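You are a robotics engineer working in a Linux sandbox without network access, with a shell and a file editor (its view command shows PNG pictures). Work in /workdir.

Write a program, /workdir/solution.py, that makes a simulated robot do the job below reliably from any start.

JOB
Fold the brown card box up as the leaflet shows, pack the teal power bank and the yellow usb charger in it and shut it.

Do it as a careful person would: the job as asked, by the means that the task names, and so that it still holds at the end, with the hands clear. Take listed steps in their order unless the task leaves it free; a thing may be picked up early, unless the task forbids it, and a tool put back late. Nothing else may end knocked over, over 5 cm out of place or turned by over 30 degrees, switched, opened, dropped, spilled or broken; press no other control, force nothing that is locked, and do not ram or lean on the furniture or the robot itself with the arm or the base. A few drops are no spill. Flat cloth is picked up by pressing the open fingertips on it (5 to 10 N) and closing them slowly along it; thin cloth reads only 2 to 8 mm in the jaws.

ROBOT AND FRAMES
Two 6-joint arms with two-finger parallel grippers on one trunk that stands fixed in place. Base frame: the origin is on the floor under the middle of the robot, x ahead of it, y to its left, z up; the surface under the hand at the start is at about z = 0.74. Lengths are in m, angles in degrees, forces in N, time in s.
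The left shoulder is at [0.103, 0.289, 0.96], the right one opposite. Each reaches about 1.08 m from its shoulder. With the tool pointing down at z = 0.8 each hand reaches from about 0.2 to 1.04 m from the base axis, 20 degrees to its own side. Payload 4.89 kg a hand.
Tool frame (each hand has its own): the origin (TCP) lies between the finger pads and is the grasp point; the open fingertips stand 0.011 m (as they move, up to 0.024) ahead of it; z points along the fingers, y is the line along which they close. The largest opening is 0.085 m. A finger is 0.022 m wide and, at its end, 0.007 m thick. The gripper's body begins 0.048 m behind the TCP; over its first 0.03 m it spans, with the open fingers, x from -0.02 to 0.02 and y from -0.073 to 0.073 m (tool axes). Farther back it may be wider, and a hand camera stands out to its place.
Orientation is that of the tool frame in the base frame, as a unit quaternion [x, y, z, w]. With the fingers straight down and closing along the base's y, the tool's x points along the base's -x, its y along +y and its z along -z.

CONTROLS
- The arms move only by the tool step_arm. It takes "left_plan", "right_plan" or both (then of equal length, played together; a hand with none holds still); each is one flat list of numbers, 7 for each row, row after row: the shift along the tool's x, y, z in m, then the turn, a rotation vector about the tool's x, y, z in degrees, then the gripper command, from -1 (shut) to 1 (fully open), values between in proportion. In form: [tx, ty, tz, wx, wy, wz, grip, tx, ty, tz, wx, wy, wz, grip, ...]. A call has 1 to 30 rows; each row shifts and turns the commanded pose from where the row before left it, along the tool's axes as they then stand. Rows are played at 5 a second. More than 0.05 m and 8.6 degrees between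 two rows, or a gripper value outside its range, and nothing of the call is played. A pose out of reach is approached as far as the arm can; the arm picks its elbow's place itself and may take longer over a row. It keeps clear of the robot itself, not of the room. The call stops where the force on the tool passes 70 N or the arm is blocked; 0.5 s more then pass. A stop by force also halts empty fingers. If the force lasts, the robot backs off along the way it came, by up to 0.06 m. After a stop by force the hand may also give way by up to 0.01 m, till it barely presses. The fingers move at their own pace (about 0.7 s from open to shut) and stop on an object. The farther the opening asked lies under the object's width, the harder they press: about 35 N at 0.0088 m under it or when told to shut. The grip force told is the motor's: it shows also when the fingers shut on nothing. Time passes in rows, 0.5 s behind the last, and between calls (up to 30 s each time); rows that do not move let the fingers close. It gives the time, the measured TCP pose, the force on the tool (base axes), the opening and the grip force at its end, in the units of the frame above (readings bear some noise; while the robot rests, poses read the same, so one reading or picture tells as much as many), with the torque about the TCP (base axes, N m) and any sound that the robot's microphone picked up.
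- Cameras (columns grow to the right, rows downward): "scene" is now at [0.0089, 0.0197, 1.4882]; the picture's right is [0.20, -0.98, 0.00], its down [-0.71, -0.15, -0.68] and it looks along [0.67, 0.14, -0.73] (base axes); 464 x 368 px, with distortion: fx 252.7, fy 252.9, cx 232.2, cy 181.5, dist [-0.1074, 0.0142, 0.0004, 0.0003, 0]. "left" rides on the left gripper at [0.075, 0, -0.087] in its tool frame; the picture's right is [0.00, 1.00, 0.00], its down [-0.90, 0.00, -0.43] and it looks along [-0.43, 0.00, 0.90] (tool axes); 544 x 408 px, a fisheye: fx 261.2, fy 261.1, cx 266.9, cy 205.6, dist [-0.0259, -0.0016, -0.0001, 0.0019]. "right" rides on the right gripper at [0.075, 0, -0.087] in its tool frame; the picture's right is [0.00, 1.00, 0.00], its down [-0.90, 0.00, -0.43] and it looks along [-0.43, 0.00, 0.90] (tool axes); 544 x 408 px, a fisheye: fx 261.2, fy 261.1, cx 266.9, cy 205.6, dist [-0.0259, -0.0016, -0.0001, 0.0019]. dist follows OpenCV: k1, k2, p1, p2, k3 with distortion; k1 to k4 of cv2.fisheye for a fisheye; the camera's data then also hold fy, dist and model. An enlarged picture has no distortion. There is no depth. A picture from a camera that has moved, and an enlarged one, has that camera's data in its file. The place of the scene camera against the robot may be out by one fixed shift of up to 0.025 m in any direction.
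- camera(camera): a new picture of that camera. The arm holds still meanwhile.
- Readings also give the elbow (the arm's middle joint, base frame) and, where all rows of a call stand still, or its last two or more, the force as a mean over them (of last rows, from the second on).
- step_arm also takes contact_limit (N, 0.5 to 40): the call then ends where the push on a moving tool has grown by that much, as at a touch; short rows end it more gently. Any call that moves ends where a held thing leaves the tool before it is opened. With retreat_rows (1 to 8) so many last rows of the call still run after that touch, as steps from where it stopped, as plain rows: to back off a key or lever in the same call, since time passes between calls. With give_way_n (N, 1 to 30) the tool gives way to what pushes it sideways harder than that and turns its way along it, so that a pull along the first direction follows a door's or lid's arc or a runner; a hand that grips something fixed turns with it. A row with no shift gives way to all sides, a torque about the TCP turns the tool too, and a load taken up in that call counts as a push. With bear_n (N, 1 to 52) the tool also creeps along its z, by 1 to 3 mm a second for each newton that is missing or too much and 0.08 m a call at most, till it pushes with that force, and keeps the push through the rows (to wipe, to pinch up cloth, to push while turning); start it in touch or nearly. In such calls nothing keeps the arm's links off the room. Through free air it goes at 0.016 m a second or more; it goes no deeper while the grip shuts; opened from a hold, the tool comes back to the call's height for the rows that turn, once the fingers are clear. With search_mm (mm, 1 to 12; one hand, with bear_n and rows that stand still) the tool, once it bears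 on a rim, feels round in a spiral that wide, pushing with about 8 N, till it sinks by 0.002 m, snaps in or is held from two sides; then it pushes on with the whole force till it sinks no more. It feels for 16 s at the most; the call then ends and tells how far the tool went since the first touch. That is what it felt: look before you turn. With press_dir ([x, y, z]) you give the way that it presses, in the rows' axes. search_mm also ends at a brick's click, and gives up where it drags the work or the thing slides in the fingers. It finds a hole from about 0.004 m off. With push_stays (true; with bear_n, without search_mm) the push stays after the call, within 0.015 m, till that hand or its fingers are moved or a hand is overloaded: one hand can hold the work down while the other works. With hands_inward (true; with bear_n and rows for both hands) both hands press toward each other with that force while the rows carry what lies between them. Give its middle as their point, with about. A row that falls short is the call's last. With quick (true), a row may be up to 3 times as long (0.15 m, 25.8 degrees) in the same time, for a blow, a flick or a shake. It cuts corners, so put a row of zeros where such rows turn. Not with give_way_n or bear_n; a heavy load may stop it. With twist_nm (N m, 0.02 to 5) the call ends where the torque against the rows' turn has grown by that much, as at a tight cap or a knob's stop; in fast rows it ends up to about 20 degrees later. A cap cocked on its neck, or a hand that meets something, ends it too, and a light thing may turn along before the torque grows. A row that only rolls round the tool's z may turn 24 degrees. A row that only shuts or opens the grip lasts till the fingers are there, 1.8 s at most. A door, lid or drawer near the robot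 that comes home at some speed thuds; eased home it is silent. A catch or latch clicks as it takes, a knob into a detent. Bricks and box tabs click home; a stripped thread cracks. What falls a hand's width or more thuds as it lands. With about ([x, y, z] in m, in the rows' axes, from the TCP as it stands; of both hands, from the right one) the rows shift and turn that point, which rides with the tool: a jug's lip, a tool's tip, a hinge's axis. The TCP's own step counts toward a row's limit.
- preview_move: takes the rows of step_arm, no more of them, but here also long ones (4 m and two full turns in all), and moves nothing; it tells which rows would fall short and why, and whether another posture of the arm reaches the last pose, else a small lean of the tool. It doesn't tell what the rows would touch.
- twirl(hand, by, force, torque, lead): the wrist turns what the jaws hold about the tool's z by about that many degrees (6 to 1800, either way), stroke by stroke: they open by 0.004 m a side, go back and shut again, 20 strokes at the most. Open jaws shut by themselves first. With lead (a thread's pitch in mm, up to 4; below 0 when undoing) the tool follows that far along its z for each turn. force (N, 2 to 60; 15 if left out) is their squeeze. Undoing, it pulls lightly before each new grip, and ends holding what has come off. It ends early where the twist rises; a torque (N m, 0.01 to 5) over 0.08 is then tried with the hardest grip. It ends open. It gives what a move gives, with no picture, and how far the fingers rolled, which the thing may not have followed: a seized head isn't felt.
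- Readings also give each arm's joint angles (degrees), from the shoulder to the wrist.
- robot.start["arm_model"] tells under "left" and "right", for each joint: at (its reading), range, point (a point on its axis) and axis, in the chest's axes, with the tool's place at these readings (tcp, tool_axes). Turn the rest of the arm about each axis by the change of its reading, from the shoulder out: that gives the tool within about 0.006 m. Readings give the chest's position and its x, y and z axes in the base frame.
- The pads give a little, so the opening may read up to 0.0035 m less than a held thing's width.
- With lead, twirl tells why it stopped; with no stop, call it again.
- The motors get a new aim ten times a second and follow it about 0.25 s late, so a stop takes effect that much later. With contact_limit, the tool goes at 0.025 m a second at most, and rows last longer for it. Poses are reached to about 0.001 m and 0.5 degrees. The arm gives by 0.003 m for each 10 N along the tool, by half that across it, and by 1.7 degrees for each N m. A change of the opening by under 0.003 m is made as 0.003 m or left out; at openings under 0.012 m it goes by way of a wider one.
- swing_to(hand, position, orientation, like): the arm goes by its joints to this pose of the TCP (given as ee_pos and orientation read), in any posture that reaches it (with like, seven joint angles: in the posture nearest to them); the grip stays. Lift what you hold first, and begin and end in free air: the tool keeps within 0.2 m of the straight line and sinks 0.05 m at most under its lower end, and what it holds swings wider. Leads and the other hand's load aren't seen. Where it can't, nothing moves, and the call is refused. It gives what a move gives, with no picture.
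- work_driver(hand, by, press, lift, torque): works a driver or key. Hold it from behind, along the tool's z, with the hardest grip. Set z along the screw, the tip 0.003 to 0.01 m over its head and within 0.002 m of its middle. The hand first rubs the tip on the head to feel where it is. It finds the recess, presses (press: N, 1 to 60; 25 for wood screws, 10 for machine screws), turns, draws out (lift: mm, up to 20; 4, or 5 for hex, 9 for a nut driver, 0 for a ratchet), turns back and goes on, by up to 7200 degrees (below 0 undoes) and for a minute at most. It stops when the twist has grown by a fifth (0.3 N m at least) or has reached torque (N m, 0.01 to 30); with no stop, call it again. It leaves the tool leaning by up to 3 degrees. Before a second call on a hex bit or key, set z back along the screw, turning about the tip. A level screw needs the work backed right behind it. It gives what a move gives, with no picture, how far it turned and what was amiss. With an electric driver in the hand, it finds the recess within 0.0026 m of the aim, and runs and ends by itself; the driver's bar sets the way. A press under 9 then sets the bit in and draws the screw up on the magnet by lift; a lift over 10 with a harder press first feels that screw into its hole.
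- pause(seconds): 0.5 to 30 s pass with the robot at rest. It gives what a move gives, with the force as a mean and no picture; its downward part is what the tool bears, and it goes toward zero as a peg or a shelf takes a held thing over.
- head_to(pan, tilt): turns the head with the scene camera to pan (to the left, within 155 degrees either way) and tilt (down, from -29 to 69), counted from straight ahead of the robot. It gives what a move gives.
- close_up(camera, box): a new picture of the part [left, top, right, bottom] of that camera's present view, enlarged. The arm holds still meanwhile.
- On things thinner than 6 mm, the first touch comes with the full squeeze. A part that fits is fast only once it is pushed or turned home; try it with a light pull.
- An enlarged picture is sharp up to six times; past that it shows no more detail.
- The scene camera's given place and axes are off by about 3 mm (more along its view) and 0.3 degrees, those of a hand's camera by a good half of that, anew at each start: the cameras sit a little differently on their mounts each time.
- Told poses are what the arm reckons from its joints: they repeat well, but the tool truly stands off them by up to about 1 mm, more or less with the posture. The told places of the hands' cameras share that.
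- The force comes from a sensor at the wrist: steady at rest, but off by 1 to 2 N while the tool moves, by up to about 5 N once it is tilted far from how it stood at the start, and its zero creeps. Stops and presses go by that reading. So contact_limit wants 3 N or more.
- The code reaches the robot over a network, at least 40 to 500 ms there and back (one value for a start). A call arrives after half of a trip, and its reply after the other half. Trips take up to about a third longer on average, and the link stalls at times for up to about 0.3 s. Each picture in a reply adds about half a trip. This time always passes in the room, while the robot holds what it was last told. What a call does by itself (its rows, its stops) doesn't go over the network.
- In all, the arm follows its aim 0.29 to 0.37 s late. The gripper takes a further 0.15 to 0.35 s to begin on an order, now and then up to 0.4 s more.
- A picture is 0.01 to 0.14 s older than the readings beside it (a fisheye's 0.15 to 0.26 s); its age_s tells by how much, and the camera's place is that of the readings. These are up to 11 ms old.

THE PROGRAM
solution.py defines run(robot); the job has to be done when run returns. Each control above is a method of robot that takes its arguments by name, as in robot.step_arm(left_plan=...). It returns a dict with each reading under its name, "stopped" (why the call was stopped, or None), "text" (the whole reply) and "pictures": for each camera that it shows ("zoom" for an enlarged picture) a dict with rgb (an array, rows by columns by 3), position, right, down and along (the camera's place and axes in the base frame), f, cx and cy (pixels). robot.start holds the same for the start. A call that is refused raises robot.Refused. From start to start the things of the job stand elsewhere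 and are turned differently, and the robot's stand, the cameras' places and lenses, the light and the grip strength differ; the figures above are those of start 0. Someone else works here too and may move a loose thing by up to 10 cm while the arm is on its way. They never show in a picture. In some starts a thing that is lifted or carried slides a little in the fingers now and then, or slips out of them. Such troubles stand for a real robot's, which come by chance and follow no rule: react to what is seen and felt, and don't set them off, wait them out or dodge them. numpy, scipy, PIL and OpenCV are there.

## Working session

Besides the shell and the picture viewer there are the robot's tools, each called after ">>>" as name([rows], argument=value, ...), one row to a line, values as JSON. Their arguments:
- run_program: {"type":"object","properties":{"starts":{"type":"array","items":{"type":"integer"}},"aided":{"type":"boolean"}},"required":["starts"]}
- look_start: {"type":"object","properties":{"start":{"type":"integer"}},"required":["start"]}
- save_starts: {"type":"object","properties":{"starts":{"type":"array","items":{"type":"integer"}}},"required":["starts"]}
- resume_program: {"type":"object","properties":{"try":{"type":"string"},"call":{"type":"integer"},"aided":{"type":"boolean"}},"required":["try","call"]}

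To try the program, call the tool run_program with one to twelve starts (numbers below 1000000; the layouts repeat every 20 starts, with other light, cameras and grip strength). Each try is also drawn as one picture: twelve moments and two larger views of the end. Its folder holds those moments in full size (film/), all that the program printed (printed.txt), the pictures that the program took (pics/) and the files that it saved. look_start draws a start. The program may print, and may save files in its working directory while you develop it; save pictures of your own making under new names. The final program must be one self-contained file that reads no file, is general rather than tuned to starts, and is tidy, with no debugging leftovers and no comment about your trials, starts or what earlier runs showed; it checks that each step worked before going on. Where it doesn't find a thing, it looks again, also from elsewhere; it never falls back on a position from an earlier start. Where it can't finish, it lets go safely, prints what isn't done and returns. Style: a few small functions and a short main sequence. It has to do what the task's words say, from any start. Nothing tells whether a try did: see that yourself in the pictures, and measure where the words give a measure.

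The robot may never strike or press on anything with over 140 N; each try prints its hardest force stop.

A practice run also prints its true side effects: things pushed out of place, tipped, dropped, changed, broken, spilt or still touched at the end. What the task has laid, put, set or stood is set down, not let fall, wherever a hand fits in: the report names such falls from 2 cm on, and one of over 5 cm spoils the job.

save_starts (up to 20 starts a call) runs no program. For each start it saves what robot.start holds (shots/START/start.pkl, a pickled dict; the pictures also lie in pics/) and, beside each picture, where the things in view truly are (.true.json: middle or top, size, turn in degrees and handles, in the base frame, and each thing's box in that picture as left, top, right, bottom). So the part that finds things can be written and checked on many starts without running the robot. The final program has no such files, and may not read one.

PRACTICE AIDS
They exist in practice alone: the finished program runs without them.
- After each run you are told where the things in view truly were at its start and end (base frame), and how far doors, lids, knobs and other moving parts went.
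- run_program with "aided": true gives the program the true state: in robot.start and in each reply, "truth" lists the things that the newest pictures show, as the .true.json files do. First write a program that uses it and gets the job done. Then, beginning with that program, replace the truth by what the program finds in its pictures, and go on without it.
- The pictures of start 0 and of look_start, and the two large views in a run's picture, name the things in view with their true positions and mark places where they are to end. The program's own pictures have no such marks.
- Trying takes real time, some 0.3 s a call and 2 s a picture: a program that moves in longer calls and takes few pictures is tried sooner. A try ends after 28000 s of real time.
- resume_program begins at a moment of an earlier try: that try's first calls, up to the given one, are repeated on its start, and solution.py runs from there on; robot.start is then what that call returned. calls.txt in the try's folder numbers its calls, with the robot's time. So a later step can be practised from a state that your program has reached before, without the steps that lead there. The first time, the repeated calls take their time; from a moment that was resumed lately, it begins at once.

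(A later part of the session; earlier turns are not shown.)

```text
truly, at the start (base frame, m): brown card box middle [0.494, 0.055, 0.741], turned 171.0 degrees; teal power bank middle [0.638, 0.386, 0.751], turned 130.0 degrees; brown card box inside top [0.494, 0.054, 0.743], turned 171.0 degrees; yellow usb charger middle [0.661, -0.121, 0.751], turned -116.0 degrees; brown card box left lid wing middle [0.576, -0.13, 0.741], turned to 0.0 degrees (shut 90.0, open 0.0); brown card box left back ear middle [0.599, -0.048, 0.741], turned to 0.0 degrees (shut 90.0, open 0.0); brown card box lid middle [0.469, -0.111, 0.741], turned to -0.0 degrees (shut 90.0, open 0.0); brown card box lid flap middle [0.458, -0.187, 0.741], turned to 0.0 degrees (shut 90.0, open 0.0); brown card box back wall middle [0.481, -0.031, 0.741], turned to -0.0 degrees (shut 90.0, open 0.0); brown card box left side middle [0.612, 0.038, 0.741], turned to 0.0 degrees (shut 90.0, open 0.0); brown card box right lid wing middle [0.361, -0.098, 0.741], turned to 0.0 degrees (shut 90.0, open 0.0); brown card box inner wall middle [0.515, 0.192, 0.741], turned to 0.0 degrees (shut 90.0, open 0.0); brown card box left front ear middle [0.625, 0.126, 0.741], turned to -0.0 degrees (shut 90.0, open 0.0); brown card box right back ear middle [0.364, -0.012, 0.741], turned to 0.0 degrees (shut 90.0, open 0.0); leaflet middle [0.856, 0.113, 0.873], turned -102.0 degrees; brown card box wall top middle [0.511, 0.167, 0.741], turned to -0.0 degrees (shut 90.0, open 0.0)
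truly, at the end (base frame, m): brown card box middle [0.441, 0.054, 0.741], turned 179.0 degrees; teal power bank middle [0.466, 0.051, 0.754], turned 179.0 degrees; brown card box inside top [0.441, 0.052, 0.743], turned 179.0 degrees; yellow usb charger middle [0.385, 0.058, 0.754], turned -90.0 degrees; brown card box wall top middle [0.442, 0.115, 0.787], turned to 88.7 degrees (shut 90.0, open 0.0); brown card box front wall middle [0.442, 0.118, 0.764], turned to 89.3 degrees (shut 90.0, open 0.0); brown card box inner wall middle [0.442, 0.111, 0.765], turned to 90.4 degrees (shut 90.0, open 0.0); brown card box lid flap middle [0.442, 0.106, 0.771], turned to 87.7 degrees (shut 90.0, open 0.0); brown card box lid middle [0.441, 0.046, 0.788], turned to 91.6 degrees (shut 90.0, open 0.0); brown card box left lid wing middle [0.534, 0.049, 0.771], turned to 88.6 degrees (shut 90.0, open 0.0); brown card box left side middle [0.538, 0.053, 0.764], turned to 89.1 degrees (shut 90.0, open 0.0); brown card box right lid wing middle [0.35, 0.05, 0.771], turned to 93.8 degrees (shut 90.0, open 0.0); brown card box right side middle [0.345, 0.055, 0.764], turned to 89.9 degrees (shut 90.0, open 0.0); brown card box back wall middle [0.441, -0.012, 0.764], turned to 87.1 degrees (shut 90.0, open 0.0); brown card box left back ear middle [0.512, -0.008, 0.764], turned to 89.3 degrees (shut 90.0, open 0.0); brown card box right back ear middle [0.37, -0.007, 0.764], turned to 89.4 degrees (shut 90.0, open 0.0)
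truly, parts that move: brown card box left lid wing turns from 90 (shut) to 0 (open) degrees: 0 at the start, 0 to 148.9 on the way, 88.6 at the end; brown card box left back ear turns from 90 (shut) to 0 (open) degrees: 0 at the start, 0 to 161.9 on the way, 89.3 at the end; brown card box lid turns from 90 (shut) to 0 (open) degrees: -0 at the start, -0 to 91.6 on the way, 91.6 at the end; brown card box lid flap turns from 90 (shut) to 0 (open) degrees: 0 at the start, 0 to 120.9 on the way, 87.7 at the end; brown card box back wall turns from 90 (shut) to 0 (open) degrees: -0 at the start, -0.3 to 90.8 on the way, 87.1 at the end; brown card box left side turns from 90 (shut) to 0 (open) degrees: 0 at the start, 0 to 130.7 on the way, 89.1 at the end; brown card box right lid wing turns from 90 (shut) to 0 (open) degrees: 0 at the start, 0 to 158 on the way, 93.8 at the end; brown card box inner wall turns from 90 (shut) to 0 (open) degrees: 0 at the start, 0 to 110.1 on the way, 90.4 at the end
Setback in pack: the charger is not in the fingers.
Setback in pack: it slipped out of the fingers.
The box is folded, packed and shut.

start 1013: the program ran to its end; ended at 1087 s after 422 calls; force stops 0; side effects: none; picture: runs/044_start1013/film.png
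truly, at the start (base frame, m): brown card box middle [0.552, -0.11, 0.741], turned -173.0 degrees; teal power bank middle [0.651, 0.219, 0.751], turned 81.0 degrees; brown card box inside top [0.553, -0.112, 0.743], turned -173.0 degrees; yellow usb charger middle [0.561, -0.462, 0.751], turned -32.0 degrees; brown card box inner wall middle [0.536, 0.027, 0.741], turned to 0.0 degrees (shut 90.0, open 0.0); brown card box left front ear middle [0.66, -0.007, 0.741], turned to -0.0 degrees (shut 90.0, open 0.0); brown card box wall top middle [0.539, 0.002, 0.741], turned to -0.0 degrees (shut 90.0, open 0.0); brown card box front wall middle [0.542, -0.024, 0.741], turned to -0.0 degrees (shut 90.0, open 0.0); brown card box lid flap middle [0.582, -0.354, 0.741], turned to 0.0 degrees (shut 90.0, open 0.0); brown card box left side middle [0.671, -0.096, 0.741], turned to 0.0 degrees (shut 90.0, open 0.0); brown card box lid middle [0.573, -0.277, 0.741], turned to -0.0 degrees (shut 90.0, open 0.0); brown card box left lid wing middle [0.681, -0.267, 0.741], turned to 0.0 degrees (shut 90.0, open 0.0); brown card box right front ear middle [0.424, -0.036, 0.741], turned to -0.0 degrees (shut 90.0, open 0.0); brown card box right lid wing middle [0.465, -0.293, 0.741], turned to 0.0 degrees (shut 90.0, open 0.0); brown card box back wall middle [0.563, -0.196, 0.741], turned to -0.0 degrees (shut 90.0, open 0.0); brown card box right side middle [0.434, -0.124, 0.741], turned to 0.0 degrees (shut 90.0, open 0.0)
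truly, at the end (base frame, m): brown card box middle [0.489, 0.052, 0.741], turned 178.0 degrees; teal power bank middle [0.511, 0.047, 0.754], turned 176.0 degrees; brown card box inside top [0.489, 0.05, 0.743], turned 178.0 degrees; yellow usb charger middle [0.434, 0.059, 0.754], turned -93.0 degrees; brown card box wall top middle [0.491, 0.113, 0.787], turned to 86.3 degrees (shut 90.0, open 0.0); brown card box right front ear middle [0.423, 0.115, 0.764], turned to 89.6 degrees (shut 90.0, open 0.0); brown card box front wall middle [0.491, 0.116, 0.764], turned to 89.3 degrees (shut 90.0, open 0.0); brown card box lid flap middle [0.491, 0.104, 0.774], turned to 88.7 degrees (shut 90.0, open 0.0); brown card box inner wall middle [0.491, 0.109, 0.765], turned to 92.8 degrees (shut 90.0, open 0.0); brown card box lid middle [0.489, 0.044, 0.789], turned to 90.3 degrees (shut 90.0, open 0.0); brown card box right lid wing middle [0.398, 0.051, 0.773], turned to 93.0 degrees (shut 90.0, open 0.0); brown card box right side middle [0.393, 0.055, 0.764], turned to 90.1 degrees (shut 90.0, open 0.0); brown card box left lid wing middle [0.581, 0.044, 0.773], turned to 89.6 degrees (shut 90.0, open 0.0); brown card box left side middle [0.586, 0.048, 0.764], turned to 89.6 degrees (shut 90.0, open 0.0); brown card box back wall middle [0.487, -0.014, 0.764], turned to 86.9 degrees (shut 90.0, open 0.0); brown card box right back ear middle [0.416, -0.007, 0.764], turned to 89.4 degrees (shut 90.0, open 0.0)
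truly, parts that move: brown card box inner wall turns from 90 (shut) to 0 (open) degrees: 0 at the start, 0 to 109.8 on the way, 92.8 at the end; brown card box left front ear turns from 90 (shut) to 0 (open) degrees: -0 at the start, -0 to 146.3 on the way, 89.6 at the end; brown card box wall top turns from 90 (shut) to 0 (open) degrees: -0 at the start, -0.1 to 98 on the way, 86.3 at the end; brown card box front wall turns from 90 (shut) to 0 (open) degrees: -0 at the start, -0 to 91.3 on the way, 89.3 at the end; brown card box lid flap turns from 90 (shut) to 0 (open) degrees: 0 at the start, 0 to 112.8 on the way, 88.7 at the end; brown card box left side turns from 90 (shut) to 0 (open) degrees: 0 at the start, 0 to 133 on the way, 89.6 at the end; brown card box lid turns from 90 (shut) to 0 (open) degrees: -0 at the start, -0.2 to 90.3 on the way, 90.3 at the end; brown card box left lid wing turns from 90 (shut) to 0 (open) degrees: 0 at the start, 0 to 151.3 on the way, 89.6 at the end
The box is folded, packed and shut.

start 1014: the program ran to its end; ended at 963 s after 379 calls; force stops 0; side effects: none; picture: runs/044_start1014/film.png
truly, at the start (base frame, m): brown card box middle [0.499, -0.193, 0.741], turned -21.0 degrees; teal power bank middle [0.629, 0.332, 0.751], turned 148.0 degrees; brown card box inside top [0.5, -0.191, 0.743], turned -21.0 degrees; yellow usb charger middle [0.619, -0.399, 0.751], turned -46.0 degrees; brown card box right front ear middle [0.577, -0.319, 0.741], turned to -0.0 degrees (shut 90.0, open 0.0); brown card box lid flap middle [0.589, 0.036, 0.741], turned to 0.0 degrees (shut 90.0, open 0.0); brown card box inner wall middle [0.449, -0.321, 0.741], turned to 0.0 degrees (shut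 90.0, open 0.0); brown card box wall top middle [0.458, -0.298, 0.741], turned to -0.0 degrees (shut 90.0, open 0.0); brown card box front wall middle [0.467, -0.274, 0.741], turned to -0.0 degrees (shut 90.0, open 0.0); brown card box right side middle [0.61, -0.236, 0.741], turned to 0.0 degrees (shut 90.0, open 0.0); brown card box lid middle [0.561, -0.036, 0.741], turned to -0.0 degrees (shut 90.0, open 0.0); leaflet middle [0.871, -0.022, 0.873], turned -76.0 degrees; brown card box right lid wing middle [0.663, -0.073, 0.741], turned to 0.0 degrees (shut 90.0, open 0.0); brown card box left lid wing middle [0.461, 0.006, 0.741], turned to 0.0 degrees (shut 90.0, open 0.0); brown card box left front ear middle [0.356, -0.232, 0.741], turned to -0.0 degrees (shut 90.0, open 0.0); brown card box right back ear middle [0.641, -0.156, 0.741], turned to 0.0 degrees (shut 90.0, open 0.0)
truly, at the end (base frame, m): brown card box middle [0.442, -0.06, 0.741], turned 0.0 degrees; teal power bank middle [0.468, -0.063, 0.754], turned -180.0 degrees; brown card box inside top [0.442, -0.058, 0.743], turned 0.0 degrees; yellow usb charger middle [0.389, -0.051, 0.754], turned -90.0 degrees; brown card box wall top middle [0.443, -0.121, 0.787], turned to 89.7 degrees (shut 90.0, open 0.0); brown card box front wall middle [0.443, -0.125, 0.764], turned to 89.3 degrees (shut 90.0, open 0.0); brown card box inner wall middle [0.443, -0.117, 0.764], turned to 89.4 degrees (shut 90.0, open 0.0); brown card box lid flap middle [0.443, -0.113, 0.77], turned to 87.4 degrees (shut 90.0, open 0.0); brown card box lid middle [0.442, -0.053, 0.787], turned to 92.0 degrees (shut 90.0, open 0.0); brown card box right lid wing middle [0.534, -0.056, 0.771], turned to 92.4 degrees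 (shut 90.0, open 0.0); brown card box right side middle [0.539, -0.06, 0.764], turned to 90.1 degrees (shut 90.0, open 0.0); brown card box left lid wing middle [0.351, -0.056, 0.771], turned to 90.8 degrees (shut 90.0, open 0.0); brown card box left side middle [0.346, -0.06, 0.764], turned to 89.9 degrees (shut 90.0, open 0.0); brown card box back wall middle [0.442, 0.005, 0.764], turned to 87.1 degrees (shut 90.0, open 0.0); brown card box right back ear middle [0.513, 0.001, 0.764], turned to 89.4 degrees (shut 90.0, open 0.0)
truly, parts that move: brown card box right front ear turns from 90 (shut) to 0 (open) degrees: -0 at the start, -0 to 141.5 on the way, 89.6 at the end; brown card box lid flap turns from 90 (shut) to 0 (open) degrees: 0 at the start, -0.1 to 120.1 on the way, 87.4 at the end; brown card box inner wall turns from 90 (shut) to 0 (open) degrees: 0 at the start, 0 to 109.8 on the way, 89.4 at the end; brown card box wall top turns from 90 (shut) to 0 (open) degrees: -0 at the start, -0 to 98.2 on the way, 89.7 at the end; brown card box front wall turns from 90 (shut) to 0 (open) degrees: -0 at the start, -0 to 91.3 on the way, 89.3 at the end; brown card box right side turns from 90 (shut) to 0 (open) degrees: 0 at the start, 0 to 132.7 on the way, 90.1 at the end; brown card box lid turns from 90 (shut) to 0 (open) degrees: -0 at the start, -0 to 92 on the way, 92 at the end; brown card box right lid wing turns from 90 (shut) to 0 (open) degrees: 0 at the start, 0 to 155.7 on the way, 92.4 at the end
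The box is folded, packed and shut.

start 1018: the program ran to its end; ended at 1042 s after 408 calls; force stops 0; side effects: none; picture: runs/044_start1018/film.png
truly, at the start (base frame, m): brown card box middle [0.438, -0.057, 0.741], turned -97.0 degrees; teal power bank middle [0.519, 0.305, 0.751], turned 136.0 degrees; brown card box inside top [0.44, -0.057, 0.743], turned -97.0 degrees; yellow usb charger middle [0.637, -0.293, 0.751], turned -25.0 degrees; brown card box right lid wing middle [0.595, -0.184, 0.741], turned to 0.0 degrees (shut 90.0, open 0.0); brown card box right back ear middle [0.51, -0.185, 0.741], turned to 0.0 degrees (shut 90.0, open 0.0); brown card box right side middle [0.424, -0.175, 0.741], turned to 0.0 degrees (shut 90.0, open 0.0); brown card box lid middle [0.605, -0.076, 0.741], turned to -0.0 degrees (shut 90.0, open 0.0); brown card box back wall middle [0.524, -0.067, 0.741], turned to -0.0 degrees (shut 90.0, open 0.0); brown card box lid flap middle [0.682, -0.085, 0.741], turned to 0.0 degrees (shut 90.0, open 0.0); brown card box right front ear middle [0.336, -0.165, 0.741], turned to -0.0 degrees (shut 90.0, open 0.0); brown card box left lid wing middle [0.62, 0.032, 0.741], turned to 0.0 degrees (shut 90.0, open 0.0); brown card box left back ear middle [0.537, 0.052, 0.741], turned to 0.0 degrees (shut 90.0, open 0.0); leaflet middle [0.899, -0.102, 0.873], turned -86.0 degrees; brown card box front wall middle [0.352, -0.047, 0.741], turned to -0.0 degrees (shut 90.0, open 0.0); brown card box left side middle [0.451, 0.062, 0.741], turned to 0.0 degrees (shut 90.0, open 0.0)
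truly, at the end (base frame, m): brown card box middle [0.441, 0.058, 0.741], turned 180.0 degrees; teal power bank middle [0.468, 0.057, 0.754], turned 180.0 degrees; brown card box inside top [0.441, 0.056, 0.743], turned 180.0 degrees; yellow usb charger middle [0.386, 0.069, 0.754], turned -90.0 degrees; brown card box wall top middle [0.441, 0.119, 0.787], turned to 89.3 degrees (shut 90.0, open 0.0); brown card box front wall middle [0.441, 0.122, 0.764], turned to 89.3 degrees (shut 90.0, open 0.0); brown card box inner wall middle [0.441, 0.115, 0.764], turned to 89.8 degrees (shut 90.0, open 0.0); brown card box lid flap middle [0.441, 0.11, 0.771], turned to 87.7 degrees (shut 90.0, open 0.0); brown card box lid middle [0.441, 0.05, 0.788], turned to 91.6 degrees (shut 90.0, open 0.0); brown card box left lid wing middle [0.532, 0.053, 0.771], turned to 91.6 degrees (shut 90.0, open 0.0); brown card box left side middle [0.538, 0.057, 0.764], turned to 89.7 degrees (shut 90.0, open 0.0); brown card box right lid wing middle [0.349, 0.054, 0.771], turned to 91.0 degrees (shut 90.0, open 0.0); brown card box right side middle [0.344, 0.058, 0.764], turned to 89.7 degrees (shut 90.0, open 0.0); brown card box back wall middle [0.441, -0.008, 0.764], turned to 87.1 degrees (shut 90.0, open 0.0); brown card box left back ear middle [0.512, -0.004, 0.764], turned to 89.4 degrees (shut 90.0, open 0.0)
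truly, parts that move: brown card box right lid wing turns from 90 (shut) to 0 (open) degrees: 0 at the start, 0 to 153.5 on the way, 91 at the end; brown card box right back ear turns from 90 (shut) to 0 (open) degrees: 0 at the start, 0 to 158.9 on the way, 89.4 at the end; brown card box right side turns from 90 (shut) to 0 (open) degrees: 0 at the start, 0 to 131.1 on the way, 89.7 at the end; brown card box lid turns from 90 (shut) to 0 (open) degrees: -0 at the start, -0.1 to 91.6 on the way, 91.6 at the end; brown card box back wall turns from 90 (shut) to 0 (open) degrees: -0 at the start, -0.1 to 90.7 on the way, 87.1 at the end; brown card box lid flap turns from 90 (shut) to 0 (open) degrees: 0 at the start, 0 to 119.2 on the way, 87.7 at the end; brown card box right front ear turns from 90 (shut) to 0 (open) degrees: -0 at the start, -0 to 140.2 on the way, 89.6 at the end; brown card box left lid wing turns from 90 (shut) to 0 (open) degrees: 0 at the start, 0 to 154.6 on the way, 91.6 at the end
The box is folded, packed and shut.
```

```bash
cd /workdir && md5sum solution.py old/final_v1.py && ls && wc -l src/*.py solution.py
```

```text
3bcb6618223f7cf035638d26e90ab944  solution.py
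3bcb6618223f7cf035638d26e90ab944  old/final_v1.py
__pycache__
devcv.py
ex.py
fl
lg
lib.py
mk
old
pics
res.py
runs
scan.py
sheet.py
shots
solution.py
src
start0
steps.py
   278 src/a_base.py
   131 src/b_vision.py
   816 src/c_job.py
    71 src/z_dev.py
  1225 solution.py
  2521 total
```

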